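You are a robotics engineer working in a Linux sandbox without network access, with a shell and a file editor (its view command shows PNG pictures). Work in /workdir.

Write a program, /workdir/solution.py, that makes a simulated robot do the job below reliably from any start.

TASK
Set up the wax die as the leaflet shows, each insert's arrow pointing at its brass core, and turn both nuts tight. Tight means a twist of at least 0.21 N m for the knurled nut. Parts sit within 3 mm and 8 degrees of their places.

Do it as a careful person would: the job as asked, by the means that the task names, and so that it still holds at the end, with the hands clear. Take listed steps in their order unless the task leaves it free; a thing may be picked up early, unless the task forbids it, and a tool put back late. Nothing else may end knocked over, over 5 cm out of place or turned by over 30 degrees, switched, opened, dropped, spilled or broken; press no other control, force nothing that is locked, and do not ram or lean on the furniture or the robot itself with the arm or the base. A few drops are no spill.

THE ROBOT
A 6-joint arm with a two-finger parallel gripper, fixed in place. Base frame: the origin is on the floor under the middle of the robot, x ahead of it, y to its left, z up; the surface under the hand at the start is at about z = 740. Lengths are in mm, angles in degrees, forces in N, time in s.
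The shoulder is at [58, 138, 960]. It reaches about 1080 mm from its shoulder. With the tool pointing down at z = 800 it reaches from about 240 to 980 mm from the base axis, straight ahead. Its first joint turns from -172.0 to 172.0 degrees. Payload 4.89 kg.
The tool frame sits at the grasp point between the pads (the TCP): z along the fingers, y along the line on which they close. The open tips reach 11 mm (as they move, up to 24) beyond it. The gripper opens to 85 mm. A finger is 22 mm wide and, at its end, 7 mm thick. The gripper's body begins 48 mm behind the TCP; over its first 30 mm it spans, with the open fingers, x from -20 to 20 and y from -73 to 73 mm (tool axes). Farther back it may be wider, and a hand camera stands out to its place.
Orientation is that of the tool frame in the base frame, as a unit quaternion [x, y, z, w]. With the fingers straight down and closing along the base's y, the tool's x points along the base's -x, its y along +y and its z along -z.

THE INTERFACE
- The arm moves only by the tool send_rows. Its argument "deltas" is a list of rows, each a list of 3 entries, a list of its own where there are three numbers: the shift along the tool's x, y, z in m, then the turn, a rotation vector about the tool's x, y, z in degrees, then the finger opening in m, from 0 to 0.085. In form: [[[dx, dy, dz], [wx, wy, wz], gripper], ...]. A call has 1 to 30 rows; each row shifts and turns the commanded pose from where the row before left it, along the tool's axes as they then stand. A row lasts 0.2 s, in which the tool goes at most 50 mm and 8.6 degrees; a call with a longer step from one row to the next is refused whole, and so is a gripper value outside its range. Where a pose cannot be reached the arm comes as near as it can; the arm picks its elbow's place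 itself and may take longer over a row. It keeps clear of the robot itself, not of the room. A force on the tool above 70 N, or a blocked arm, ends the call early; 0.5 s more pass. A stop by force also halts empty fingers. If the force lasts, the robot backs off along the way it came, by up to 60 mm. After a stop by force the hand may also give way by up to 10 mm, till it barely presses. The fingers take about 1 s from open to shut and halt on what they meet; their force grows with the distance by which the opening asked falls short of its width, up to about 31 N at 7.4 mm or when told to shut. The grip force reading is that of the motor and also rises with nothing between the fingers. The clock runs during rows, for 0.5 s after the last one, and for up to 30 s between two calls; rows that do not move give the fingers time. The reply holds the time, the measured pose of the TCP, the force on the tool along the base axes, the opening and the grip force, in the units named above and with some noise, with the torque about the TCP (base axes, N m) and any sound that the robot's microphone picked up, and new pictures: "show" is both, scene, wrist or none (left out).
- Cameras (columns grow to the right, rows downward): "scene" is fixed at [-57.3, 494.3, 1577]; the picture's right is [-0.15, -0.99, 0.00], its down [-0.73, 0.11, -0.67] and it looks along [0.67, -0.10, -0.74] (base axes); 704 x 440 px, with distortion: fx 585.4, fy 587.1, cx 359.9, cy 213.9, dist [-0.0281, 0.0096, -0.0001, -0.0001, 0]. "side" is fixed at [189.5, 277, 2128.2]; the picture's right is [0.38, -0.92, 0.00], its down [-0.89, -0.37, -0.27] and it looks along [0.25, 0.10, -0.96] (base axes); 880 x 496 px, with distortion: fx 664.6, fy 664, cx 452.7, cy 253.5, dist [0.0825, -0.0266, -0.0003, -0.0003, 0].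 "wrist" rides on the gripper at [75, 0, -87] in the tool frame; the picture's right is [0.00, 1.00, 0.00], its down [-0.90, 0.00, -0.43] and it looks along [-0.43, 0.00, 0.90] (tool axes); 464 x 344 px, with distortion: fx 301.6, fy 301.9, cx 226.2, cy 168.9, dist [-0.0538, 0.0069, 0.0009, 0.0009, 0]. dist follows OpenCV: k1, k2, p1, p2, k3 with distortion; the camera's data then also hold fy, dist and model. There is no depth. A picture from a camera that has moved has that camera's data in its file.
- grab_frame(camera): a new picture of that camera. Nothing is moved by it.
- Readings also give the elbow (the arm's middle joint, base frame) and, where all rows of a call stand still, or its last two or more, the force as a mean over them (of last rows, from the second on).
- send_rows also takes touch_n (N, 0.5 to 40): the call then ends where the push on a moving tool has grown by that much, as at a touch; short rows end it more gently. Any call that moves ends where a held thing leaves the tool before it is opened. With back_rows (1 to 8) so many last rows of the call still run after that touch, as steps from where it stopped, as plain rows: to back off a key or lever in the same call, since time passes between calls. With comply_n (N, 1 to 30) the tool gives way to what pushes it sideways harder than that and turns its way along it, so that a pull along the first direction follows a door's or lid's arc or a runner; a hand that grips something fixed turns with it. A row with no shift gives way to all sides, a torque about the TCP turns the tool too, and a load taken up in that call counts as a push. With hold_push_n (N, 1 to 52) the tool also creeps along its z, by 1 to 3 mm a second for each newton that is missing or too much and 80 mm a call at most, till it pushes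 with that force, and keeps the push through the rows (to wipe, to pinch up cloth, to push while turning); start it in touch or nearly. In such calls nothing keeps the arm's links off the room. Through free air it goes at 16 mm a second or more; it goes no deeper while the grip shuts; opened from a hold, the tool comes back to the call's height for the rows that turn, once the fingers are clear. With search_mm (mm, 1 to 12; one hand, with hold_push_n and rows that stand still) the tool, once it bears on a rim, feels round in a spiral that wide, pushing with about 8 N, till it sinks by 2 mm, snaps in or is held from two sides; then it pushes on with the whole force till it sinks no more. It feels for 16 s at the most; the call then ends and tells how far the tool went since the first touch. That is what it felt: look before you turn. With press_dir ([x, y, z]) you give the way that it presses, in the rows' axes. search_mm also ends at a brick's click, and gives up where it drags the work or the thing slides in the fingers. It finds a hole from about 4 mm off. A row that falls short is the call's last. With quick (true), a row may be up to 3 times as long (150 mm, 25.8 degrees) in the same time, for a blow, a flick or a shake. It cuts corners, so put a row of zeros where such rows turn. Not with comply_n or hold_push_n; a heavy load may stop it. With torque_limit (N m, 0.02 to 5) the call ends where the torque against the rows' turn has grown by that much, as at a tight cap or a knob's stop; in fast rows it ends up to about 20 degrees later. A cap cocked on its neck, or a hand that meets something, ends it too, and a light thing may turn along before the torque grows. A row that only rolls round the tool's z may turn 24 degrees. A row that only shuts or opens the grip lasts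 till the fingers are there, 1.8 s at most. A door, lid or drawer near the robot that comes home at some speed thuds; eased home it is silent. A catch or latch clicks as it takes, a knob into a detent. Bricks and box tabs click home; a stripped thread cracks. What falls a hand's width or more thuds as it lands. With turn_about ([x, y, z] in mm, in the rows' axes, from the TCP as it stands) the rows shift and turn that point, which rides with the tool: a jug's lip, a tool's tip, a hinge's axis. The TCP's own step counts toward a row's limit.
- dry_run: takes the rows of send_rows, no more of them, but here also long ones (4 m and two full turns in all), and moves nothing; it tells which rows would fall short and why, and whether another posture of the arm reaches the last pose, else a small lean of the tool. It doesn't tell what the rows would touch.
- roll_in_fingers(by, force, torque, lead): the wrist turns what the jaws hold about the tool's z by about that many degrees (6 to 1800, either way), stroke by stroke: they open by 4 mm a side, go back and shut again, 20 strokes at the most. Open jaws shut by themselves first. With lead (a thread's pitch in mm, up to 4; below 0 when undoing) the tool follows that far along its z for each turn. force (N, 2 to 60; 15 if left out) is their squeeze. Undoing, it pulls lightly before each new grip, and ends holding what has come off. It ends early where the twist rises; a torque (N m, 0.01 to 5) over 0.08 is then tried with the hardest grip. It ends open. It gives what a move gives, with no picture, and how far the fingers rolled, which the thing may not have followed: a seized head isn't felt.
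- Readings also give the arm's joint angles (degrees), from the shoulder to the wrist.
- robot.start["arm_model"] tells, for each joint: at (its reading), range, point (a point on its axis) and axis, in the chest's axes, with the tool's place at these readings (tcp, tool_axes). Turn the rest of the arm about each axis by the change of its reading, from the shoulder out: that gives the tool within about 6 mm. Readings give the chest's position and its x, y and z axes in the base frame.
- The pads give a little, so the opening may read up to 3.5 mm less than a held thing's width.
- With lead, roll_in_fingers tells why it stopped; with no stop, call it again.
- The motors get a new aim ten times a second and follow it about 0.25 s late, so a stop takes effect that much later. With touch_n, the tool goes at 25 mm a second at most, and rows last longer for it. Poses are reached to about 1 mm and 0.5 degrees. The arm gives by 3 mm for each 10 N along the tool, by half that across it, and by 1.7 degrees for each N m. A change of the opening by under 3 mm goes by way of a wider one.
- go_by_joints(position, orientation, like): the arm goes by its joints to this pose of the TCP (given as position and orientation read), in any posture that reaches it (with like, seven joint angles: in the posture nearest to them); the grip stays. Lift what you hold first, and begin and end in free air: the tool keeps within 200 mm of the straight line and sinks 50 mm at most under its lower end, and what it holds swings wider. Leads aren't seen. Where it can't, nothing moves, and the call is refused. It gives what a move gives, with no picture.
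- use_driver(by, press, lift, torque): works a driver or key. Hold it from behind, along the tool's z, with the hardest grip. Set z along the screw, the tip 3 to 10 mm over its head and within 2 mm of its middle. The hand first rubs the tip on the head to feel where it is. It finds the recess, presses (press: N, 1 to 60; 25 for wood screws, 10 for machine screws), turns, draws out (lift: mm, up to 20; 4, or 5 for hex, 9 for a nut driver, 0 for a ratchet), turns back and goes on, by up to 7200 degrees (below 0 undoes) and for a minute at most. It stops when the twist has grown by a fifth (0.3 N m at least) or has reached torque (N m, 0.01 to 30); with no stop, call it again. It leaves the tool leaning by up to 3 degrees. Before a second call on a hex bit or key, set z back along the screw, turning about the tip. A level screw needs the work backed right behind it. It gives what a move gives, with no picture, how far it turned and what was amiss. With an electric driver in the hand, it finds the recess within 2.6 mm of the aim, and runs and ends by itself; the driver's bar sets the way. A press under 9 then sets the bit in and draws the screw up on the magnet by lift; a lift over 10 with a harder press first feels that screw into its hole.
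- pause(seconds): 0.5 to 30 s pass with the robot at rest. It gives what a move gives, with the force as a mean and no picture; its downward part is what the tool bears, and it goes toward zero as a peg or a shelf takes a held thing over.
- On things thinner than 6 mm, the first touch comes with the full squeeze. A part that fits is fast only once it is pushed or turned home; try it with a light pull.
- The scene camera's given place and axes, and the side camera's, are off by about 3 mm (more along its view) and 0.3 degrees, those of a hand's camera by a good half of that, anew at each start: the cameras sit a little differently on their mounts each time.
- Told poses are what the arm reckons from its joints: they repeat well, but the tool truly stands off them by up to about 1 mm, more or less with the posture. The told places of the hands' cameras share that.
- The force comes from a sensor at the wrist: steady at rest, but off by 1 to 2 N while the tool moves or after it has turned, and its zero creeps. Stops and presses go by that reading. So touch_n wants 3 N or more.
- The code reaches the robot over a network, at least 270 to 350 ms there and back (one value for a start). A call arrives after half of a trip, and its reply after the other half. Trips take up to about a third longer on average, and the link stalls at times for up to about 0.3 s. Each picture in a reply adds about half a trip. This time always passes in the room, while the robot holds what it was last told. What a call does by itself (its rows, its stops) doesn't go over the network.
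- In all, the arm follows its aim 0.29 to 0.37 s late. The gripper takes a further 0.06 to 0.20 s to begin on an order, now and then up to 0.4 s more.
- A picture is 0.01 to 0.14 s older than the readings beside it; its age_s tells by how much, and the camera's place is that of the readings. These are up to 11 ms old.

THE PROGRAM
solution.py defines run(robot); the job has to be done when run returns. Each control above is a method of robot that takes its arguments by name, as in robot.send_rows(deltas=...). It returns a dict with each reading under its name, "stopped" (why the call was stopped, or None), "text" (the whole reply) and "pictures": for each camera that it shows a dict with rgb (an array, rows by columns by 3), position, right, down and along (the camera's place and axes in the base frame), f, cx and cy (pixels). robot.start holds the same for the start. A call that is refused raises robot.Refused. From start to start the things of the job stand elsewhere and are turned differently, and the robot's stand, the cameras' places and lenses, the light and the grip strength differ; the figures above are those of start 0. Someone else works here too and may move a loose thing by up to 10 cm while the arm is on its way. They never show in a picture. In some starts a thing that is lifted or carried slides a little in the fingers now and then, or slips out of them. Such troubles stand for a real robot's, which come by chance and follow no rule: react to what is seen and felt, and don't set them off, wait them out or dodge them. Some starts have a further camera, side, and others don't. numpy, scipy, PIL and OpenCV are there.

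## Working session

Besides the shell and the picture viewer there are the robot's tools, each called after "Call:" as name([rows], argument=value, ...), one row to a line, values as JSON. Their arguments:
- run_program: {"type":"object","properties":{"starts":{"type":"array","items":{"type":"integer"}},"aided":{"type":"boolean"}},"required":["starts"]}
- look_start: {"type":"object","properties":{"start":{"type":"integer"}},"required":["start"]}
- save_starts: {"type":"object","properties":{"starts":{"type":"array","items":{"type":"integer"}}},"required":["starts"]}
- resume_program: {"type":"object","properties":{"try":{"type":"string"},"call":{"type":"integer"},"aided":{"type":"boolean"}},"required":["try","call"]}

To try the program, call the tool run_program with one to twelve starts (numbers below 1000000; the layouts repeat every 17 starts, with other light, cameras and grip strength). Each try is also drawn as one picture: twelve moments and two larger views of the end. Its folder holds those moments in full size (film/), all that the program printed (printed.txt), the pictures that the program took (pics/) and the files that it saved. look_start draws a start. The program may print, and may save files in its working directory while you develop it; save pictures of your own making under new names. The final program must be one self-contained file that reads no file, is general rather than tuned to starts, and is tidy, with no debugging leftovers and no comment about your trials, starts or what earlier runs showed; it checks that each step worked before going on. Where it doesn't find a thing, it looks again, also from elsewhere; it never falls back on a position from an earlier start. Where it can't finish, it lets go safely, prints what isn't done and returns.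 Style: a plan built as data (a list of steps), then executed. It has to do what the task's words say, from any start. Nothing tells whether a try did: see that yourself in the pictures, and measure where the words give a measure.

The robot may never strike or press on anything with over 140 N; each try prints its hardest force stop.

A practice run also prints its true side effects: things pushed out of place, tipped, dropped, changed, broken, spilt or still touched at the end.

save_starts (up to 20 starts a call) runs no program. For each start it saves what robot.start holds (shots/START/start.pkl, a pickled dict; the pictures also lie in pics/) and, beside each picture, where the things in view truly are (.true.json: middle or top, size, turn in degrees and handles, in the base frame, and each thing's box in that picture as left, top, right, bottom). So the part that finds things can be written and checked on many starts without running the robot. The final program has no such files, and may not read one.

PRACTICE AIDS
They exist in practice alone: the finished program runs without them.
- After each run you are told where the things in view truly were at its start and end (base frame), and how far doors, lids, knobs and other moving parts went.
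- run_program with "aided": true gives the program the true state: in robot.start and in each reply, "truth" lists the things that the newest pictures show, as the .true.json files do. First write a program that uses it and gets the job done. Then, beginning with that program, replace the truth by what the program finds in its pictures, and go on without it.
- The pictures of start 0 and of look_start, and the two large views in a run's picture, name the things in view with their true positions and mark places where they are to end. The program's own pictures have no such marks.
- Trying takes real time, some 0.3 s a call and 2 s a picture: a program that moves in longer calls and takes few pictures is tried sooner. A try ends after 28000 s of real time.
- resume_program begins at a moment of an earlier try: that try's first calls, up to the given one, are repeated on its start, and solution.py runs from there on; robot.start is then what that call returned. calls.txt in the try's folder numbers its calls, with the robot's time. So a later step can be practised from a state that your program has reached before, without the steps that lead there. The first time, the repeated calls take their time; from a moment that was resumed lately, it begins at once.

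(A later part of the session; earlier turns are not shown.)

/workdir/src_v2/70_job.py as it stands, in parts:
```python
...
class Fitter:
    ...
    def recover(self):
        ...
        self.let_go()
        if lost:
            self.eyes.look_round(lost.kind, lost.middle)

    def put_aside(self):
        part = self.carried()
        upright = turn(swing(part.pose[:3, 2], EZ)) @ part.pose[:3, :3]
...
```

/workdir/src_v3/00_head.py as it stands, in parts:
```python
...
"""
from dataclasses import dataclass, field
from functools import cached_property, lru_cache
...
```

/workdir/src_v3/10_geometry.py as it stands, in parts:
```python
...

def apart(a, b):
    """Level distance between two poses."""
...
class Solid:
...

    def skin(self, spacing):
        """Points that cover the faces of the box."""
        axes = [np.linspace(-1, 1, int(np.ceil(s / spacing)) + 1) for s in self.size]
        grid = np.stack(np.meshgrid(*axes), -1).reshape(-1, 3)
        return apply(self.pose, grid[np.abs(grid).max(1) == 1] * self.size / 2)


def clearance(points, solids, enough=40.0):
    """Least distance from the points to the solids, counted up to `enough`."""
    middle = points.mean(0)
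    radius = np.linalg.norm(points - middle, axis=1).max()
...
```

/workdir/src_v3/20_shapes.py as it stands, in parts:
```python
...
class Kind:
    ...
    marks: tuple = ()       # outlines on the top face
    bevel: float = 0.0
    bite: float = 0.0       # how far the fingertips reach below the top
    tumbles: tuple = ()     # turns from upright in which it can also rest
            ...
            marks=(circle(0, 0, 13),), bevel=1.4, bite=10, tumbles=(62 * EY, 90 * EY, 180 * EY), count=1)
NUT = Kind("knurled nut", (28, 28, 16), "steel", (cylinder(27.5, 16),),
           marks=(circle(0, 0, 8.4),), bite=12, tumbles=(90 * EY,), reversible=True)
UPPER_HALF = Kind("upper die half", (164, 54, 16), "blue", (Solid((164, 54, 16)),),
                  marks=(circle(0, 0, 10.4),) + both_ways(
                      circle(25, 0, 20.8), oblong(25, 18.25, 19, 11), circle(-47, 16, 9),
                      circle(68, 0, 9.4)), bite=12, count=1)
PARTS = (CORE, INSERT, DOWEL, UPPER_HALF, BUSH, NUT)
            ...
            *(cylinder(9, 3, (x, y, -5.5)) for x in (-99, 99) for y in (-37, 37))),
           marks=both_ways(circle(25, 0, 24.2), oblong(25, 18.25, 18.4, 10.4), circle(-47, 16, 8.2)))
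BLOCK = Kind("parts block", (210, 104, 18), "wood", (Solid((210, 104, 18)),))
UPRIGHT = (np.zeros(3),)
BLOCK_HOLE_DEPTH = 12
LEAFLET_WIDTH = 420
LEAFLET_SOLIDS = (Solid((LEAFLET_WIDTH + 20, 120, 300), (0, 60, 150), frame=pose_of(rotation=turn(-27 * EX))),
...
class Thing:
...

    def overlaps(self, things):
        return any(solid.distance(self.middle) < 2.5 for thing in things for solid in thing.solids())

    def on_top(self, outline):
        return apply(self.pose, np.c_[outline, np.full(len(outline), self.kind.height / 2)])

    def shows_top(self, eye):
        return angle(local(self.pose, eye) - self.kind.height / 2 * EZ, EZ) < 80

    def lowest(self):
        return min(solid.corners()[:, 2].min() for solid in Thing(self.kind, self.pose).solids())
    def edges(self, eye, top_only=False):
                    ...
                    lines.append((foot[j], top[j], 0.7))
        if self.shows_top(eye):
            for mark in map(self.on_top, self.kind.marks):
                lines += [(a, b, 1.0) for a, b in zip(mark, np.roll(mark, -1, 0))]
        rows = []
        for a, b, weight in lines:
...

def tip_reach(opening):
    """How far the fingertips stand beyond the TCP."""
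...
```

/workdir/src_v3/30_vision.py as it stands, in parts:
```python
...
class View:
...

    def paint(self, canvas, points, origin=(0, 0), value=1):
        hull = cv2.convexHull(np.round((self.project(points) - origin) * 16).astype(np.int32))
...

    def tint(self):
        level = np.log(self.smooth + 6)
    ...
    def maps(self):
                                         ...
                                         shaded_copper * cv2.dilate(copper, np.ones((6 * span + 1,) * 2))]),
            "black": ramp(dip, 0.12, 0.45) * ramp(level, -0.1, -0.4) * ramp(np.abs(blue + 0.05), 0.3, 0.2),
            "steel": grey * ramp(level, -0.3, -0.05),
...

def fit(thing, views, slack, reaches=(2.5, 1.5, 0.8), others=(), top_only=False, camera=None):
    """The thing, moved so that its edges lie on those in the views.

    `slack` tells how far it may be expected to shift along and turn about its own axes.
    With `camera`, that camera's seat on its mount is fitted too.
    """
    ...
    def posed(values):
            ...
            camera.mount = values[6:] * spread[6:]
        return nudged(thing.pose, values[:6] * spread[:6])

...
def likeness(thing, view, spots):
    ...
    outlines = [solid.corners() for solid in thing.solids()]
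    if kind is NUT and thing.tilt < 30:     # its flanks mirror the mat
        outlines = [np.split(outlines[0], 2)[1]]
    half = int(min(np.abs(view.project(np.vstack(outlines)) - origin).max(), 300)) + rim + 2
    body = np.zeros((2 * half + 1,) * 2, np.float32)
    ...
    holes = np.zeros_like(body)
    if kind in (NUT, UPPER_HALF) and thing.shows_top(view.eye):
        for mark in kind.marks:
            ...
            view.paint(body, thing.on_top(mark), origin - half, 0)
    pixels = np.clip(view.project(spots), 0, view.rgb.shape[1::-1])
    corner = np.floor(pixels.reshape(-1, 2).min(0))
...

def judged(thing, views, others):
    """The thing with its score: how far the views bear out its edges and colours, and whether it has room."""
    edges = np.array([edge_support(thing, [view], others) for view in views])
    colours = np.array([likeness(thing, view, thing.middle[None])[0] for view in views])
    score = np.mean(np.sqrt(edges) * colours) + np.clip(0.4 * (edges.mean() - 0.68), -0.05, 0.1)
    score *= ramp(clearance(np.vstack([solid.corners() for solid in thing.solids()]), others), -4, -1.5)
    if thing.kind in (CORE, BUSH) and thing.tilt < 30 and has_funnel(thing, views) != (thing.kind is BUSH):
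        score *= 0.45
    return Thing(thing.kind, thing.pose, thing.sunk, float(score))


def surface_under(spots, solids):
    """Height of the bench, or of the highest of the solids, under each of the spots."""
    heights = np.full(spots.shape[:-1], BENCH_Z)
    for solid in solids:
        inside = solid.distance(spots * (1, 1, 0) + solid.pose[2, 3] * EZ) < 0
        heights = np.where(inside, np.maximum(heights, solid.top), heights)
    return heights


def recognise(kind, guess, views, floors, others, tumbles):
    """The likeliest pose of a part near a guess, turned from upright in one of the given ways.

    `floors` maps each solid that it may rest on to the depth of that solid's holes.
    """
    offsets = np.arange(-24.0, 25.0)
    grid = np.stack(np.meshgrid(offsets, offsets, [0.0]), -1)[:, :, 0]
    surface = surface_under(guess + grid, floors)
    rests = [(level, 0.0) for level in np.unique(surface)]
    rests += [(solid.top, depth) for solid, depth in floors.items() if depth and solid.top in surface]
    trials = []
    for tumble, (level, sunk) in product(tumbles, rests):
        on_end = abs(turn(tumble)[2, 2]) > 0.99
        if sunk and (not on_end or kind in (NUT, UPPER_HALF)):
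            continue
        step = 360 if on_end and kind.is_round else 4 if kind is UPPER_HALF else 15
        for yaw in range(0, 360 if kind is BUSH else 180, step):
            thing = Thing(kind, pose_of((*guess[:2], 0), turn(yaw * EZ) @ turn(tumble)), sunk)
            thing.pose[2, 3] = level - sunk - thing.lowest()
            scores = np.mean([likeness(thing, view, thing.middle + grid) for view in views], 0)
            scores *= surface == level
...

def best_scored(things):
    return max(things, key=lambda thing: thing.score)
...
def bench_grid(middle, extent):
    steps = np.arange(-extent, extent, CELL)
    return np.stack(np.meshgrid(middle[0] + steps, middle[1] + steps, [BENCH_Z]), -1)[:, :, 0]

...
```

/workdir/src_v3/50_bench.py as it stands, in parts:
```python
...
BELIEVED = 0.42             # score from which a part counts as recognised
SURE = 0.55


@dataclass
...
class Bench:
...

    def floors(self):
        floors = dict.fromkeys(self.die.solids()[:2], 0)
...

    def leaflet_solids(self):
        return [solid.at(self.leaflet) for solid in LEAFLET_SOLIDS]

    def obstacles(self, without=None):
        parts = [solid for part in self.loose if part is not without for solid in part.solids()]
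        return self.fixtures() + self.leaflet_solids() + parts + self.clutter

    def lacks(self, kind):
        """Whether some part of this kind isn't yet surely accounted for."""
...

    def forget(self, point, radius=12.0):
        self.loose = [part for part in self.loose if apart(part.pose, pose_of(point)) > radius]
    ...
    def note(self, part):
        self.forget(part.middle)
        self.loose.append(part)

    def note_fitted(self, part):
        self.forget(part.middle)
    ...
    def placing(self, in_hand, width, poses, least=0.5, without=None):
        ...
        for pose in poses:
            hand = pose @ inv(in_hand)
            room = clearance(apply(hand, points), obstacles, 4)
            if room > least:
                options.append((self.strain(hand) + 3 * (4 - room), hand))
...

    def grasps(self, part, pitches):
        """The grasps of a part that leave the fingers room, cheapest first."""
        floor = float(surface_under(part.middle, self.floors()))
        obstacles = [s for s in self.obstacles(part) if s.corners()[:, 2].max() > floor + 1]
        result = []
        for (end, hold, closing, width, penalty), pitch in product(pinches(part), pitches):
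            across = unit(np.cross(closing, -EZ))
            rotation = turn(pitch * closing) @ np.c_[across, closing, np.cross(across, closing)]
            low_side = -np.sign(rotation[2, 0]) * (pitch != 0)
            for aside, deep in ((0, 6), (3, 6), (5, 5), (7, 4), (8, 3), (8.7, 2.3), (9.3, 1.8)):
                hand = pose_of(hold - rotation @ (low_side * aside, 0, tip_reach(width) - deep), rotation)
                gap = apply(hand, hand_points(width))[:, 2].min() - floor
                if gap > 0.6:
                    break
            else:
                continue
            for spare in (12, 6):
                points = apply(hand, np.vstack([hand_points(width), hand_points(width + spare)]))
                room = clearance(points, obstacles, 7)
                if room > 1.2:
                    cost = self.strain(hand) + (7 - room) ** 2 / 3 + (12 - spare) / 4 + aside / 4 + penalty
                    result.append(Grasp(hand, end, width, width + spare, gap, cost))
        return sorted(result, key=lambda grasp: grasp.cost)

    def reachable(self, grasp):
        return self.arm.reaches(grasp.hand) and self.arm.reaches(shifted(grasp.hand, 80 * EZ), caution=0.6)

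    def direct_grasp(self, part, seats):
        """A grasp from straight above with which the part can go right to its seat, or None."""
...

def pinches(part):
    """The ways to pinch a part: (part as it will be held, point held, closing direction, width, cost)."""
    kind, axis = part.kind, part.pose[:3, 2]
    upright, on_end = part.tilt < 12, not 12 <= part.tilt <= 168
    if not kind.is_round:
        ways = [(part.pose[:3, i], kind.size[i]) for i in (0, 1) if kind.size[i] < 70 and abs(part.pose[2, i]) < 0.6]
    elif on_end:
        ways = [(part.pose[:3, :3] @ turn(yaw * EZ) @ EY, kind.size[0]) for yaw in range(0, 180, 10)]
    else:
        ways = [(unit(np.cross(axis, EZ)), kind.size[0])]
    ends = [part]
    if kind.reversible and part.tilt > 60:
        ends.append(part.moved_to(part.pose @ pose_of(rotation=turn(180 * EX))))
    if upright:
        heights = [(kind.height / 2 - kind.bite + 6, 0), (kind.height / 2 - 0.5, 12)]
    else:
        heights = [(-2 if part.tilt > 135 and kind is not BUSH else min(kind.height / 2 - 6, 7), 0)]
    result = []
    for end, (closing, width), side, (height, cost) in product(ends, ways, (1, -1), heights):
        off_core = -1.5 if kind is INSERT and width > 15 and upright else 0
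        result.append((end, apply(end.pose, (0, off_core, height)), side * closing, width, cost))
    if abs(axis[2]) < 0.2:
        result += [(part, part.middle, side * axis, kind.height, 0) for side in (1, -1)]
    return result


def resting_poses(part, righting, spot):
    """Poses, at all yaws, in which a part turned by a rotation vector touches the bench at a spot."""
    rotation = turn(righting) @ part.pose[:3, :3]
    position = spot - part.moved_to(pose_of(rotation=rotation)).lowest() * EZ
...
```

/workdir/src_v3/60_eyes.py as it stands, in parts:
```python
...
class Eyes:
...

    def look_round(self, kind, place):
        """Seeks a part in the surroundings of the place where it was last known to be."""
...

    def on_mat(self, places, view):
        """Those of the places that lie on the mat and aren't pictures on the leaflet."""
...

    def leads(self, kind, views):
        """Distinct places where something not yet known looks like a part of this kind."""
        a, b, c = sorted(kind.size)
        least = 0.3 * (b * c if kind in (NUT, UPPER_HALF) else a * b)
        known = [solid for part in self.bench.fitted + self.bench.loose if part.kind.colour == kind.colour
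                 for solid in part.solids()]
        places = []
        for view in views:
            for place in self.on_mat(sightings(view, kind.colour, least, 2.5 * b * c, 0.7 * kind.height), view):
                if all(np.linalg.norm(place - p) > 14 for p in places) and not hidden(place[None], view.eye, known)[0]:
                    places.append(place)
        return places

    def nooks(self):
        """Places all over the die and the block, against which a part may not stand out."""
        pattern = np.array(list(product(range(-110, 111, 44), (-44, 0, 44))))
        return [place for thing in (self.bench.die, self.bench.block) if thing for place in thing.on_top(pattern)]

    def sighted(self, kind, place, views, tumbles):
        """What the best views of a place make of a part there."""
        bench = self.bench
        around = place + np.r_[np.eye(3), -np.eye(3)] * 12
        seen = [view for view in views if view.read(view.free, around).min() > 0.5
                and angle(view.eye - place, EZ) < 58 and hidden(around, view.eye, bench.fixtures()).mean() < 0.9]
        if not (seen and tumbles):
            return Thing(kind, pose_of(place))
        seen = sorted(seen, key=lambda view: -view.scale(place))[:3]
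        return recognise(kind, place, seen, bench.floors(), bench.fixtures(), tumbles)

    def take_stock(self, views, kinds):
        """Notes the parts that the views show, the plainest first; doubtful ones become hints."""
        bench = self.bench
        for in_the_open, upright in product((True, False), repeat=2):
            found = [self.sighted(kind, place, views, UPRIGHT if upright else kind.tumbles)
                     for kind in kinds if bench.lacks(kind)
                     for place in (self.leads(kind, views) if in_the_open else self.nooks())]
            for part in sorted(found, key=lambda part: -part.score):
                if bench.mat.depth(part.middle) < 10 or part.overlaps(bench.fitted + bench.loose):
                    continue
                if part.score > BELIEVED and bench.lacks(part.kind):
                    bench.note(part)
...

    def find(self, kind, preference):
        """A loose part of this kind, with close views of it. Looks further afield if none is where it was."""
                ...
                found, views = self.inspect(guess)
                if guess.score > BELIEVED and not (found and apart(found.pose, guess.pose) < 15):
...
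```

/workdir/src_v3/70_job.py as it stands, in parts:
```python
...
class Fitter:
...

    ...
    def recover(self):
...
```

```bash
cd /workdir && cat > e20.py <<'E'
from ed import *
# geometry
sub(G,'''def apart(a, b):''','''def turned(pose, rotvec):
    """The pose turned about its own origin by a rotation vector in the base frame."""
    return pose_of(pose[:3, 3], turn(rotvec) @ pose[:3, :3])


def lattice(*axes):
    return np.stack(np.meshgrid(*axes), -1).astype(float)


def apart(a, b):''')
between(G,'    def skin(self, spacing):','def clearance','''    def skin(self, spacing):
        """Points that cover its faces."""
        grid = lattice(*(np.linspace(-1, 1, int(np.ceil(s / spacing)) + 1) for s in self.size))
        points = grid[np.abs(grid).max(-1) == 1]
        if self.is_round:
            points[:, :2] /= np.maximum(np.linalg.norm(points[:, :2], axis=1, keepdims=True), 1)
        return apply(self.pose, points * self.size / 2)


''')
# shapes
between(S,'NUT = Kind','UPPER_HALF = Kind','''NUT = Kind("knurled nut", (28, 28, 16), "steel",
           (cylinder(27.5, 11, (0, 0, 2.5)), cylinder(18, 5, (0, 0, -5.5))),
           marks=(circle(0, 0, 8.4),), pierced=True, bite=12, tumbles=(90 * EY, 180 * EY))
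''')
sub(S,"circle(68, 0, 9.4)), bite=12, count=1)","circle(68, 0, 9.4)), pierced=True, hole_depth=16, bite=12, count=1)")
sub(S,"    bevel: float = 0.0\n","    pierced: bool = False   # whether these are holes that go right through\n    hole_depth: float = 0.0     # how far a part can sink into it\n    bevel: float = 0.0\n")
sub(S,"circle(-47, 16, 8.2)))","circle(-47, 16, 8.2)), hole_depth=14)")
sub(S,"(Solid((210, 104, 18)),))","(Solid((210, 104, 18)),), hole_depth=12)")
sub(S,"BLOCK_HOLE_DEPTH = 12\n","")
between(S,'    def shows_top(self, eye):','    def lowest','''    def marks_facing(self, eye):
        """The outlines of its marks that can be seen from the eye."""
        sides = (1, -1) if self.kind.pierced else (1,)
        return [self.on_top(mark, side) for side in sides for mark in self.kind.marks
                if angle(side * local(self.pose, eye) - self.kind.height / 2 * EZ, EZ) < 80]

    def skin(self, spacing):
        return np.vstack([solid.skin(spacing) for solid in self.solids()])

''')
sub(S,'''    def on_top(self, outline):
        return apply(self.pose, np.c_[outline, np.full(len(outline), self.kind.height / 2)])''','''    def on_top(self, outline, side=1):
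        return apply(self.pose, np.c_[outline, np.full(len(outline), side * self.kind.height / 2)])''')
sub(S,'''        if self.shows_top(eye):
            for mark in map(self.on_top, self.kind.marks):
                lines += [(a, b, 1.0) for a, b in zip(mark, np.roll(mark, -1, 0))]
''','''        for mark in self.marks_facing(eye):
            lines += [(a, b, 1.0) for a, b in zip(mark, np.roll(mark, -1, 0))]
''')
sub(S,'''        return any(solid.distance(self.middle) < 2.5 for thing in things for solid in thing.solids())''','''        return any(solid.distance(self.middle) < 2.5 for solid in solids_of(things))''')
sub(S,'''def tip_reach''','''def solids_of(things):
    return [solid for thing in things for solid in thing.solids()]


def tip_reach''')
sub('src/00_head.py','from dataclasses','from copy import copy\nfrom dataclasses')
# vision
sub(V,'''    def tint(self):''','''    def without(self, things, material):
        """The view less those pieces and holes of known things that look like a material."""
        pieces = []
        for thing in things:
            pieces += [solid.grown(0.7).corners() for solid in thing.solids()]
            pieces += [mark + unit(mark - mark.mean(0)) + EZ for mark in thing.marks_facing(self.eye)
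                       if thing.kind.hole_depth]
        labels = np.zeros(self.rgb.shape[:2], np.int32)
        for label, points in enumerate(sorted(pieces, key=lambda points: points[:, 2].max()), 1):
            self.paint(labels, points, value=label)
        alike = np.bincount(labels.ravel(), self.maps[material].ravel() - 0.35) > 0
        view = copy(self)
        view.free = self.free * ~(alike[labels] & (labels > 0))
        return view

    def tint(self):''')
sub(V,'others=(), top_only=False, camera=None):','others=(), top_only=False, camera=None, axes=np.eye(3)):')
sub(V,"turn about its own axes.\n    With","turn about the axes.\n    With")
sub(V,"        return nudged(thing.pose, values[:6] * spread[:6])","        shift, twist = (values * spread)[:6].reshape(2, 3) @ axes.T\n        return shifted(turned(thing.pose, twist), shift)")
sub(V,'''    if kind is NUT and thing.tilt < 30:     # its flanks mirror the mat
        outlines = [np.split(outlines[0], 2)[1]]
''','''    if kind is NUT and abs(thing.tilt - 90) > 60:   # its flanks mirror the mat
        outlines = [np.split(outline, 2)[int(thing.tilt < 90)] for outline in outlines]
''')
between(V,'    if kind in (NUT, UPPER_HALF) and thing.shows_top','    pixels = np.clip(view.project(spots)','''    for mark in thing.marks_facing(view.eye) if kind.pierced else ():
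        if np.ptp(mark, axis=0).max() < 12:
            view.paint(holes, 0.7 * mark + 0.3 * mark.mean(0), origin - half)
        view.paint(body, mark, origin - half, 0)
''')
between(V,'def judged(','def best_scored','''def judged(thing, views, others):
    """The thing with its score: how far the views bear out its edges and colours, and whether it has room."""
    rims = np.vstack([solid.corners() for solid in thing.solids()])
    shown = np.array([1.01 - hidden(rims, view.eye, others).mean() for view in views])
    edges = np.array([edge_support(thing, [view], others) for view in views])
    colours = np.array([likeness(thing, view, thing.middle[None])[0] for view in views])
    score = np.average(np.sqrt(edges) * colours, weights=shown ** 2)
    score += np.clip(0.4 * (edges.mean() - 0.68), -0.05, 0.1)
    score *= ramp(clearance(rims, others), -4, -1.5)
    if thing.kind in (CORE, BUSH) and thing.tilt < 30 and has_funnel(thing, views) != (thing.kind is BUSH):
        score *= 0.45
    return Thing(thing.kind, thing.pose, thing.sunk, float(score))


def surface_under(spots, solids):
    """Height of the bench, or of the highest of the solids, under each of the spots."""
    heights = np.full(spots.shape[:-1], BENCH_Z)
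    for solid in solids:
        inside = solid.distance(spots * (1, 1, 0) + solid.pose[2, 3] * EZ) < 0
        heights = np.where(inside, np.maximum(heights, solid.top), heights)
    return heights


def floors_of(things):
    """The broad, level solids of the things, each with the depth of its holes."""
    return {solid: 0 if index else thing.kind.hole_depth for thing in things if thing.tilt < 5
            for index, solid in enumerate(thing.solids()) if solid.size[0] > 100}


def slid(thing, views, shifts, allowed=True):
    """The thing, moved by that of the shifts with which its colours suit the views best."""
    scores = np.mean([likeness(thing, view, thing.middle + shifts) for view in views], 0) * allowed
    return Thing(thing.kind, shifted(thing.pose, shifts.reshape(-1, 3)[scores.argmax()]), thing.sunk, scores.max())


def level_guesses(kind, place, views, scenery, tumbles):
    """The three likeliest poses on a level surface near a place, turned from upright in one of the given ways."""
    grid, floors = lattice(range(-24, 25), range(-24, 25), 0)[:, :, 0], floors_of(scenery)
    surface = surface_under(place + grid, floors)
    rests = [(level, 0.0) for level in np.unique(surface)]
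    rests += [(solid.top, depth) for solid, depth in floors.items() if depth and solid.top in surface]
    guesses = []
    for tumble, (level, sunk) in product(tumbles, rests):
        on_end = abs(turn(tumble)[2, 2]) > 0.99
        if sunk and (kind.pierced or not on_end):
            continue
        step = 360 if on_end and kind.is_round else 4 if kind is UPPER_HALF else 15
        for yaw in range(0, 180 * len(kind.solids), step):
            thing = Thing(kind, pose_of((*place[:2], 0), turn(yaw * EZ) @ turn(tumble)), min(sunk, kind.height / 2))
            thing.pose[2, 3] = level - thing.sunk - thing.lowest()
            guesses.append(slid(thing, views, grid, surface == level))
    return sorted(guesses, key=lambda thing: -thing.score)[:3]


def refined(guess, views, scenery, slack):
    if guess.score < 0.1:
        return guess
    others = solids_of(scenery)
    guess = with_arrow(guess, views) if guess.kind is INSERT else guess
    return judged(fit(guess, views, slack, (3, 2, 1.5, 0.8), others), views, others)


def standing(kind, place, views, scenery):
    """Scored poses of a part that stands upright near a place."""
    return [refined(guess, views, scenery, (3, 3, 1, 0.3, 0.3, 0.1 if kind.is_round else 8))
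            for guess in level_guesses(kind, place, views, scenery, UPRIGHT)]


def tumbled(kind, place, views, scenery):
    """Scored poses of a part that rests on its side or on its head."""
    return [refined(guess, views, scenery, (3, 3, 0.3, 0.3, 0.3, 8))
            for guess in level_guesses(kind, place, views, scenery, kind.tumbles)]


def askew(kind, place, views, scenery):
    """Scored poses of a part that is propped anyhow on some other thing."""
    props, results = solids_of(scenery), []
    if clearance(place[None], props, np.inf) < 15 + max(kind.size) / 2:
        shifts = lattice(*[range(-8, 9)] * 3)
        for guess in level_guesses(kind, place, views, scenery, UPRIGHT + kind.tumbles):
            for step in (20, 20, 20, 10, 10, 10, 5, 5, 5):
                guess = best_scored(slid(guess.moved_to(turned(guess.pose, step * axis)), views, shifts)
                                    for axis in (0 * EX, EX, -EX, EY, -EY, EZ, -EZ))
            results.append(refined(guess, views, scenery, (3, 3, 3, 8, 8, 8)))
    return [thing for thing in results if clearance(thing.skin(3), props) < 2.5 and thing.lowest() > BENCH_Z - 2.5]


''')
sub(V,'''    return np.stack(np.meshgrid(middle[0] + steps, middle[1] + steps, [BENCH_Z]), -1)[:, :, 0]''','''    return lattice(middle[0] + steps, middle[1] + steps, BENCH_Z)[:, :, 0]''')
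# bench
between(B,'    def floors(self):','    def leaflet_solids','''    def scenery(self, kind):
        """The surely known things among which a loose part of this kind is seen."""
        others = [part for part in self.loose if part.kind is not kind and part.score > SURE]
        return [thing for thing in (self.die, self.block, *self.fitted, *others) if thing]

''')
between(B,'    def obstacles(','    def lacks','''    def obstacles(self, without=None):
        things = [thing for thing in (self.die, self.block, *self.fitted, *self.loose) if thing not in (None, without)]
        return solids_of(things) + self.leaflet_solids() + self.clutter

''')
between(B,'    def forget(','    def note_fitted','''    def forget(self, part):
        """Strikes out whatever has been noted in the place of a part."""
        self.loose = [other for other in self.loose if np.linalg.norm(other.middle - part.middle) > 12]
        self.clutter = [solid for solid in self.clutter if clearance(solid.pose[None, :3, 3], part.solids()) > 10]

    def note(self, part):
        self.forget(part)
        self.loose.append(part)

''')
sub(B,"        self.forget(part.middle)\n        self.fitted","        self.forget(part)\n        self.fitted")
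between(B,'    def grasps(','    def reachable','''    def grasps(self, part, pitches):
        """The grasps of a part that leave the fingers room, cheapest first."""
        below = [solid for solid in floors_of(self.scenery(part.kind)) if solid.top < part.lowest() + part.sunk + 2]
        floor = float(surface_under(part.middle, below))
        obstacles = [solid for solid in self.obstacles(part) if solid.corners()[:, 2].max() > floor + 1]
        result = []
        for (end, hold, closing, width, penalty), pitch in product(pinches(part), pitches):
            across = unit(np.cross(closing, -EZ))
            rotation = turn(pitch * closing) @ np.c_[across, closing, np.cross(across, closing)]
            for deep in (6, 3.5, 1.8):
                hand = pose_of(hold - (tip_reach(width) - deep) * rotation[:, 2], rotation)
                gap = apply(hand, hand_points(width))[:, 2].min() - floor
                aside = max(0.7 - gap, 0) / (rotation[2, 0] + 1e-6)
                if abs(aside) > 11 - 0.9 * deep:
                    continue
                hand = shifted(hand, aside * rotation[:, 0])
                cost = self.strain(hand) + abs(aside) / 4 + 6 - deep + penalty
                for spare in (12, 6):
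                    points = apply(hand, np.vstack([hand_points(width), hand_points(width + spare)]))
                    room = clearance(points, obstacles, 7)
                    if room > 1.0:
                        tightness = (7 - room) ** 2 / 3 + (12 - spare) / 4
                        result.append(Grasp(hand, end, width, width + spare, max(gap, 0.7), cost + tightness))
                    if room > 4:
                        break
        return sorted(result, key=lambda grasp: grasp.cost)

''')
between(B,'def pinches','def resting_poses','''def pinches(part):
    """The ways to pinch a part: (part as it will be held, point held, closing direction, width, cost)."""
    kind, axis, body = part.kind, part.pose[:3, 2], part.kind.solids[0]
    upright = part.tilt < 12
    if not kind.is_round:
        ways = [(part.pose[:3, i], kind.size[i]) for i in (0, 1) if kind.size[i] < 70 and abs(part.pose[2, i]) < 0.75]
    else:
        level = unit(np.cross(axis, EZ if 3 < part.tilt < 177 else EX))
        ways = [(turn(yaw * axis) @ level, kind.size[0]) for yaw in range(0, 180, 10 if upright else 30)]
        ways = [(closing, width) for closing, width in ways if abs(closing[2]) < 0.45]
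    ends = [part]
    if kind.reversible and part.tilt > 60:
        ends.append(part.moved_to(part.pose @ pose_of(rotation=turn(180 * EX))))
    if upright:
        holds = [((kind.height / 2 - kind.bite + 6) * EZ, 0), ((kind.height / 2 - 0.5) * EZ, 12)]
    else:
        holds = [(apply(body.pose, share * body.size * EZ), 8 * abs(share - 0.15)) for share in (0.35, 0.2, 0, -0.3)]
    if kind is UPPER_HALF:
        holds += [(hold + along * EX, cost + abs(along) / 2) for hold, cost in holds for along in (-24, -12, 12, 24)]
    result = []
    for end, (closing, width), side, (hold, cost) in product(ends, ways, (1, -1), holds):
        off_core = -1.5 if kind is INSERT and width > 15 and upright else 0
        result.append((end, apply(end.pose, hold + off_core * EY), side * closing, width, cost))
    if abs(axis[2]) < 0.6:
        result += [(part, part.middle, side * axis, kind.height, 0) for side in (1, -1)]
    return result


''')
sub(B,'''            hand = pose @ inv(in_hand)
            room = clearance(apply(hand, points), obstacles, 4)
''','''            hand = pose @ inv(in_hand)
            room = clearance(apply(hand, points), obstacles, 4) if angle(hand[:3, 2], -EZ) < 65 else least
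''')
# eyes
between(E,'    def look_round(','    def on_mat','''    def look_round(self, kind, *places):
        """Seeks a part about the place where it last was, or along the way on which it was lost."""
        targets = np.linspace(places[0], places[-1], int(np.linalg.norm(places[-1] - places[0]) / 130 + 1.7))
        targets[:, 2] = BENCH_Z + 15
        distance = 330 if len(places) == 1 else 260
        self.take_stock([self.look_at(target, swerve, distance, 25) for swerve in (-70, 0, 70) for target in targets],
                        [kind])

''')
between(E,'    def leads(','    def find(self','''    def leads(self, kind, views):
        """Distinct places where something not yet known looks like a part of this kind."""
        a, b, c = sorted(kind.size)
        least = 0.3 * (b * c if kind is UPPER_HALF else a * b)
        places = []
        for view in views:
            for place in self.on_mat(sightings(view, kind.colour, least, 2.5 * b * c, 0.7 * kind.height), view):
                if all(np.linalg.norm(place - other) > 0.4 * c for other in places):
                    places.append(place)
        return places

    def nooks(self, kind, _):
        """Places all over the broad things, against which a dark part may not stand out."""
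        broad = [thing for thing in self.bench.scenery(kind) if thing.kind.hole_depth and kind.colour == "black"]
        pattern = lattice(range(-110, 111, 44), (-44, 0, 44)).reshape(-1, 2)
        return [place for thing in broad for place in thing.on_top(pattern)]

    def take_stock(self, views, kinds):
        """Notes the parts that the views show, the plainest first; doubtful ones become hints."""
        bench = self.bench
        for places, posed in ((self.leads, standing), (self.leads, tumbled), (self.nooks, standing),
                              (self.nooks, tumbled), (self.leads, askew)):
            found = []
            for kind in filter(bench.lacks, kinds):
                scenery = bench.scenery(None)
                fresh = [view.without(scenery, kind.colour) for view in views]
                for place in places(kind, fresh):
                    seen = [new for view, new in zip(views, fresh) if view.covers(place)]
                    seen = sorted(seen, key=lambda view: -view.scale(place))[:3]
                    found += posed(kind, place, seen, scenery) if seen else []
            for part in sorted(found, key=lambda part: -part.score):
                rivals = [other for other in bench.loose if other.score > min(part.score - 0.1, SURE)]
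                if bench.mat.depth(part.middle) < 10 or part.overlaps(bench.fitted + rivals):
                    continue
                if part.score > BELIEVED and bench.lacks(part.kind):
                    bench.note(part)
                elif part.score > 0.15:
                    self.hints.append(part)

    def make_out(self, kind, place, views, ways):
        """The likeliest pose of a part near a place; an odder way of resting has to be plainly better."""
        scenery = self.bench.scenery(kind)
        views = [view.without(scenery, kind.colour) for view in views]
        best = Thing(kind, pose_of(place))
        for posed in ways:
            if best.score < PLAIN:
                found = best_scored([best] + posed(kind, place, views, scenery))
                best = found if found.score > best.score + 0.04 else best
        return best

    def inspect(self, guess):
        """Looks closely at a part from several sides. Gives it as it is now, or None, and the views."""
        bench, kind = self.bench, guess.kind
        distance = 215 if kind is UPPER_HALF else 165
        views = [self.look_at(guess.middle, swerve, distance) for swerve in (-45, 45)]
        found = self.make_out(kind, guess.middle, views, (standing, tumbled, askew))
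        if found.score > 0.2 and (found.score < PLAIN or found.tilt > 3):
            views += [self.look_at(found.middle, swerve, distance, slant=15) for swerve in (95, 0, -95)]
            found = self.make_out(kind, found.middle, views, (standing, tumbled, askew))
        bench.loose = [part for part in bench.loose if part is not guess]
        if found.score < BELIEVED or found.overlaps(bench.fitted):
            return None, views
        bench.note(found)
        return found, views

''')
sub(E,"if guess.score > BELIEVED and not (found and apart(found.pose, guess.pose) < 15):","if guess.score > SURE and not found:")
sub(B,"SURE = 0.55\n","SURE = 0.55\nPLAIN = 0.72\n")
sub(V,'''    def paint(self''','''    def covers(self, point):
        """Whether the picture shows the surroundings of a point from well above."""
        around = point + np.r_[np.eye(3), -np.eye(3)] * 12
        return self.read(self.free, around).min() > 0.5 and angle(self.eye - point, EZ) < 58

    def paint(self''')
sub(S,'''    def overlaps(self, things):
        return any(solid.distance(self.middle) < 2.5 for solid in solids_of(things))''','''    def overlaps(self, things):
        return clearance(self.solids()[0].pose[None, :3, 3], solids_of(things)) < 2.5''')
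# job
sub(J,'''        load = np.vstack([solid.skin(10) for solid in self.held.solids()])
        self.arm.move_freely(*self.bench.route(hand, load), pace=30, still=2)''','''        self.arm.move_freely(*self.bench.route(hand, self.held.skin(10)), pace=30, still=2)''')
sub(J,'''        view = self.eyes.snap()
        if edge_support(part, [view], bench.fixtures()) < 0.45 * edge_support(part, views, bench.fixtures()):''','''        others = bench.obstacles(part)
        if edge_support(part, [self.eyes.snap()], others) < 0.45 * edge_support(part, views, others):'''.replace('bench.obstacles(part)','solids_of(bench.scenery(part.kind))'))
sub(J,"bench.forget(part.middle)","bench.forget(part)")
sub(J,'''        closing = np.abs(self.held.pose[1, :3]) > 0.7
        slack = np.r_[np.where(closing, 0.25, (0.6, 0.6, 1.2)), np.where(closing, 1.0, 0.3)]
''','')
sub(J,"            seen = fit(part.moved_to(slide @ part.pose), [view], slack, (2, 1.2, 0.8))","            seen = fit(part.moved_to(slide @ part.pose), [view], (0.6, 0.25, 1.2, 0.3, 1, 0.3), (2, 1.2, 0.8),\n                       axes=hand[:3, :3])")
between(J,"        for place in (self.grasp.part.middle, lost.middle)","    def get_ready",'''        if lost:
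            self.eyes.look_round(lost.kind, self.grasp.part.middle, lost.middle)
        return bool(lost) and not self.bench.lacks(lost.kind)

''')
E
python3 e20.py && ./build.sh && cat t13.py && cat > t19.py <<'E'
from t15 import *
def state(B,v): B.fitted=[thing(t) for t in v.r['fitted']]; B.loose=[thing(t) for t in v.r['loose']]
def setup(run):
    D,V=load(run); F,E,B=offline(D,V); B.mat=Mat(V[:16],B.die.middle,B.obstacles()); return D,V,F,E,B
if __name__=='__main__':
  for run,kind,a,b in(('013_start0',UPPER_HALF,203,217),('013_start1',DOWEL,167,179),('013_start1',INSERT,105,111),('013_start44',NUT,290,301)):
    D,V,F,E,B=setup('runs/'+run); vs=[v for v in V if a<=v.r['n']<=b and 'look_round' in v.r['who']]; state(B,vs[0])
    t=time.time(); E.take_stock(vs,[kind]); print(run,len(vs),f'{time.time()-t:.0f}s',[T(t) for t in B.loose if t.kind is kind],[T(t) for t in sorted(E.hints,key=lambda t:-t.score)[:3]],[(t['centre'],t['tilt']) for t in vs[0].r['truth'] if t['name']==kind.name])
  vs=[v for v in V if 307<=v.r['n']<=311]
  for w in (standing,tumbled): print(T(E.make_out(NUT,np.array([740,177,748.]),vs,[w])))
E
python3 t19.py
```

```text
from t8 import *
for d in sys.argv[1:]:
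    D,V=load(d); F,E,B=offline(D,V)
    it=iter(V[7:16]); E.look_at=lambda *a,**k:next(it)
    t=time.time(); E.survey(V[:7])
    tr={(x['name'],tuple(x['centre'])) for v in V[:16] for x in v.r['truth'] or [] if x['name'] in KINDS}
    def ok(p): return any(n==p.kind.name and np.linalg.norm(p.middle-c)<3 for n,c in tr)
    print(d[9:],round(time.time()-t),' '.join(f"{p.kind.name.split()[-1]}{p.score:.2f}" if ok(p) else 'FALSE:'+T(p) for p in B.loose),len(B.loose),'hint',[T(t) for t in sorted(E.hints,key=lambda t:-t.score)][:1],flush=True)
013_start0 6 27s ['half[542.4 363.7 777. ] t21 s0.97'] [] [([542.0, 364.0, 777.0], 21)]
013_start1 6 215s ['dowel[431.6 633.1 756.6] t0 s0.82', 'dowel[508.5 351.6 766.7] t25 s0.43'] ['dowel[481.3 339.6 752.8] t92 s0.37', 'dowel[481.4 339.6 752.8] t92 s0.36', 'dowel[481.1 339.6 753.3] t93 s0.36'] [([509.0, 342.0, 772.0], 0), ([431.0, 633.0, 756.0], 0)]
013_start1 3 5s ['insert[533.8 420.3 755.5] t0 s0.71'] ['insert[576.9 336.7 772.1] t0 s0.68', 'insert[574.9 332.5 772. ] t0 s0.64', 'insert[575.7 334.8 771.9] t0 s0.58'] [([533.0, 421.0, 756.0], 0), ([588.0, 326.0, 772.0], 0)]
013_start44 6 0s ['nut[740.4 177.  747. ] t0 s0.69'] [] [([747.0, 405.0, 794.0], 0), ([740.0, 177.0, 748.0], 180)]
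nut[740.4 177.3 747.6] t0 s0.46
nut[740.4 177.3 747.7] t180 s0.73
```

```bash
cd /workdir && cat > t20.py <<'E'
from t19 import *
D,V,F,E,B=setup('runs/013_start1'); out=[]
def show(v,kind,p,r=40,z=2.4):
    w=v.without(B.scenery(None),kind.colour); m=copy(v); c=v.maps[kind.colour]; m.rgb=(np.dstack([c,c*w.free,np.maximum(c,0)*w.free+.4*(1-w.free)])*255).astype(np.uint8)
    return [(255*(crop(v,p,r,z)/255.)**.7).astype(np.uint8),crop(m,p,r,z)]
for kind,a,b,p in((DOWEL,167,179,(509,342,772)),(INSERT,105,111,(577,336,772))):
    vs=[v for v in V if a<=v.r['n']<=b and 'look_round' in v.r['who']]; state(B,vs[0])
    for v in vs:
        if v.covers(np.array(p,float)): out+=show(v,kind,p)
save('v/a.png',mont(out,6))
E
python3 t20.py
```

```text
(no output)
```

View /workdir/v/a.png

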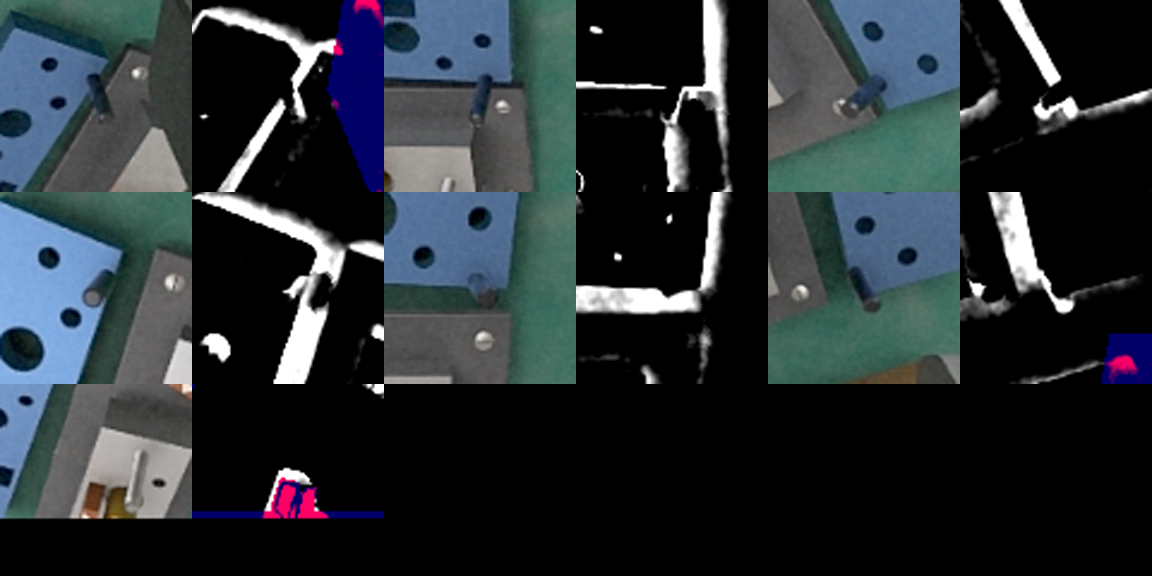

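```bash
cd /workdir && cat > e21.py <<'E'
from ed import *
sub(V,"        view.free = self.free * ~(alike[labels] & (labels > 0))\n","        view.free = self.free * cv2.erode(np.float32(~alike[labels] | (labels == 0)), np.ones((3, 3)))\n")
sub(V,"solid.grown(0.7).corners() for solid in thing.solids()]","solid.grown(1).corners() for solid in thing.solids()]")
sub(V," * ramp(level, -0.1, -0.4) * ramp(np.abs(blue + 0.05), 0.3, 0.2),"," * ramp(level, -0.1, -0.4) * ramp(blue, -0.45, -0.3),")
between(V,"        for guess in level_guesses(kind, place, views, scenery, UPRIGHT + kind.tumbles):","            results.append(refined","""        for guess in level_guesses(kind, place, views, scenery, UPRIGHT + kind.tumbles):
            step = 20
            while step > 4 and guess.score > 0.12:
                best = best_scored(slid(guess.moved_to(turned(guess.pose, step * axis)), views, shifts)
                                   for axis in (0 * EX, EX, -EX, EY, -EY, EZ, -EZ))
                guess, step = best, step if best.score > guess.score + 0.01 else step / 2
""")
sub(J,"lambda p: (bench.direct_grasp(p, homes) is None) / 4 - p.score)","urgency)")
sub(J,'''        bench, homes = self.bench, self.homes(seat)
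        for _ in range(6):''','''        bench, homes = self.bench, self.homes(seat)

        def urgency(part):
            on_die = clearance(part.middle[None], bench.die.solids()) < 20
            return -part.score - on_die - (bench.direct_grasp(part, homes) is not None) / 4

        for _ in range(6):''')
E
python3 e21.py; cat > x_drop.py <<'E'


# ---- DEV drop experiment
_rng=np.random.default_rng(int(time.time()*1000)%100000)
_carry=Fitter.carry_to
def _truth(kind):
    return [t for t in _S.get('truth') or [] if t['name']==kind.name]
def _carry2(self,hand):
    if _S.get('drops',0)<=0 or self.grasp.stand is not None or apart(hand,self.arm.pose)<20: return _carry(self,hand)
    _S['drops']-=1; arm=self.arm; B=self.bench
    way=B.route(hand,self.held.skin(10)); st=[];p=arm.pose
    for g in way: st+=arm.path(p,g,30); p=g
    big=[s for t in B.scenery(self.held.kind) if t.kind.hole_depth for s in t.solids()]
    near=[i for i,s in enumerate(st) if i>2 and clearance(np.array([[*s[:2,3],745]]),big)<(50 if self.held.kind is UPPER_HALF else 18)]
    near=[i for i in near if apart(st[i],st[i-1])>5 or i==near[-1]]
    k=int(_rng.choice(near)); rows=[];p=arm.pose
    for i,s in enumerate(st[:k+4]+[st[min(k+3,len(st)-1)]]*3):
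        d=inv(p)@s; d=np.round(np.r_[d[:3,3],rotvec_of(d[:3,:3])],1); p=nudged(p,d)
        rows.append([(d[:3]/1000).tolist(),d[3:].tolist(),(self.grasp.width+4)/1000 if i>=k else 0])
    for i in range(0,len(rows),30):
        arm.reading=self.robot.send_rows(deltas=rows[i:i+30])
        if arm.reading['stopped']: break
    arm.grip(0,still=6)
    r=self.robot.grab_frame(camera='scene'); log('DROP',f"#{_S['n']}",self.held.kind.name,'at die',local(B.die.pose,st[k][:3,3])[:2].round(),[(local(B.die.pose,t['centre']).round()-15*EZ,t['tilt']) for t in _truth(self.held.kind)])
    _S['dropped']=st[k][:3,3]
    raise Trouble('dev drop')
Fitter.carry_to=_carry2
_survey=Eyes.survey
def _survey2(self,extra_views=(),shift=0.0):
    if extra_views: return _survey(self,extra_views,shift)
    raise Missing('dev: no survey')
Eyes.survey=_survey2
def _tolerant(title,act):
    def f(F,*a):
        _S['drops']=DROPS.get(a[0].kind,1) if a else 0
        try: act(F,*a); log('RESULT ok',title)
        except Trouble as t:
            print('FAILED',title,t); F.recover()
            for t in _truth(a[0].kind):
                c=np.array(t['centre'],float)
                if all(np.linalg.norm(c-p.middle)>4 for p in F.bench.fitted):
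                    log('EXTRA',f"#{_S['n']}",t)
                    for sw,sl in((-45,35),(45,35),(95,15),(0,15),(-95,15)): F.eyes.look_at(c,sw,215 if a[0].kind is UPPER_HALF else 165,sl)
            if a[0].kind is UPPER_HALF: raise
    return f
DROPS={DOWEL:2,UPPER_HALF:2}
PLAN=[(t,_tolerant(t,a),*r) for t,a,*r in PLAN[:11]]
Fitter.run_down=lambda s,d:None
def print(*a):
    log('PRINT',*a)
    if a[0].startswith(('FAILED','Stopping')) or 'Error' in a[0]: builtins.print(*a)
E
./build.sh dev x_drop.py; python3 - <<'E'
import pickle
D=pickle.load(open('/workdir/runs/013_start0/rec.pkl','rb'));print([t for t in D['rec'][-1]['truth'] if 'upper' in t['name']])
E
(for s in 0 1 2 3 6 11 12 13 14 43 44 45; do OMP_NUM_THREADS=1 python3 t13.py runs/013_start$s & done; wait); nproc
```

```text
[{'name': 'upper die half', 'centre': [542.0, 364.0, 777.0], 'size': [164.0, 54.0, 16.0], 'yaw': 25.0, 'tilt': 21, 'foot_top_z': [740.0, 814.0]}]
start3 458 bush0.92 nut0.91 half0.90 insert0.88 dowel0.85 nut0.85 dowel0.73 insert0.59 FALSE:core[676.5 678.3 750. ] t90 s0.54 FALSE:core[628.2 802.8 749.9] t90 s0.50 10 hint ['nut[439.5 848.5 747.1] t0 s0.41']
start0 470 nut0.96 half0.92 bush0.89 nut0.84 insert0.82 dowel0.79 core0.74 core0.72 insert0.71 dowel0.71 10 hint ['dowel[396.4 392.  756. ] t0 s0.59']
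start6 470 half0.88 nut0.86 nut0.86 insert0.84 dowel0.83 core0.80 insert0.79 bush0.78 core0.77 dowel0.64 10 hint ['nut[473.6 813.6 746.9] t0 s0.40']
start45 477 bush0.96 nut0.90 nut0.88 insert0.85 dowel0.81 core0.81 dowel0.80 core0.77 half0.77 insert0.69 10 hint ['nut[409.8 651.9 747.6] t0 s0.39']
start11 478 bush0.98 nut0.92 nut0.84 dowel0.82 dowel0.81 insert0.79 core0.77 half0.77 core0.76 insert0.70 10 hint ['nut[369.7 778.5 748. ] t0 s0.44']
start2 478 nut0.92 nut0.92 dowel0.89 insert0.88 half0.87 core0.87 bush0.87 core0.85 dowel0.81 insert0.77 10 hint ['nut[439.9 776.6 747.5] t0 s0.40']
start13 482 bush0.88 nut0.85 half0.84 core0.83 nut0.81 dowel0.80 insert0.79 dowel0.78 core0.75 insert0.47 10 hint ['nut[439.4 847.6 747. ] t0 s0.40']
start14 494 nut0.95 bush0.94 core0.85 core0.85 dowel0.82 dowel0.79 insert0.75 nut0.73 insert0.63 9 hint ['nut[262.7 813.3 746.9] t0 s0.41']
2
```

```bash
cd /workdir && free -g | head -2; cat > t21.py <<'E'
from t19 import *
out=[]
def show(v,kind,p,r=40,z=2.):
    w=v.without(B.scenery(None),kind.colour); m=copy(v); c=v.maps[kind.colour]; m.rgb=(np.dstack([c,c*w.free,np.maximum(c,0)*w.free+.4*(1-w.free)])*255).astype(np.uint8)
    return [(255*(crop(v,p,r,z)/255.)**.7).astype(np.uint8),crop(m,p,r,z)]
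for run,kind,ps in(('013_start3',CORE,[(626,796,757),(669,678,757)]),('013_start14',UPPER_HALF,[(736,281,748)]),('013_start13',INSERT,[(504,645,756)]),('013_start0',DOWEL,[(396,392,756)])):
    D,V,F,E,B=setup('runs/'+run); vs=V[7:16]+V[:7]
    L=E.leads(kind,[v.without(B.scenery(None),kind.colour) for v in vs])
    for p in ps:
        p=np.array(p,float); ls=[l for l in L if np.linalg.norm(l-p)<(30 if kind is not UPPER_HALF else 100)]
        print(run,p,[l.round() for l in ls])
        for l in ls[:1]:
            seen=sorted([v for v in vs if v.covers(l)],key=lambda v:-v.scale(l))[:3]
            print([T(t) for t in standing(kind,l,seen,B.scenery(None))])
            row=[i for v in seen for i in show(v,kind,p,*((40,2) if kind is not UPPER_HALF else (160,.5)))]; out+=row+[row[0]*0]*(6-len(row))
save('v/a.png',mont(out,6))
E
python3 t21.py
```

```text
               total        used        free      shared  buff/cache   available
Mem:               3           0           3           0           0           3
013_start3 [626. 796. 757.] [array([622., 796., 764.])]
['core[625.6 795.6 756.9] t0 s0.34']
013_start3 [669. 678. 757.] [array([660., 666., 764.])]
['core[669.9 678.4 756.9] t0 s0.39']
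013_start14 [736. 281. 748.] [array([777., 300., 751.]), array([702., 278., 751.])]
['half[793.2 315.1 747.7] t0 s0.31', 'half[793.3 315.  747.7] t0 s0.31', 'half[791.4 319.1 748. ] t0 s0.20']
013_start13 [504. 645. 756.] [array([502., 647., 762.])]
['insert[503.4 644.9 755.6] t0 s0.46', 'insert[503.4 644.9 755.6] t0 s0.45', 'insert[503.5 644.9 755.6] t0 s0.47']
013_start0 [396. 392. 756.] [array([407., 370., 762.]), array([380., 392., 762.])]
['dowel[396.4 392.  756. ] t0 s0.59']
```

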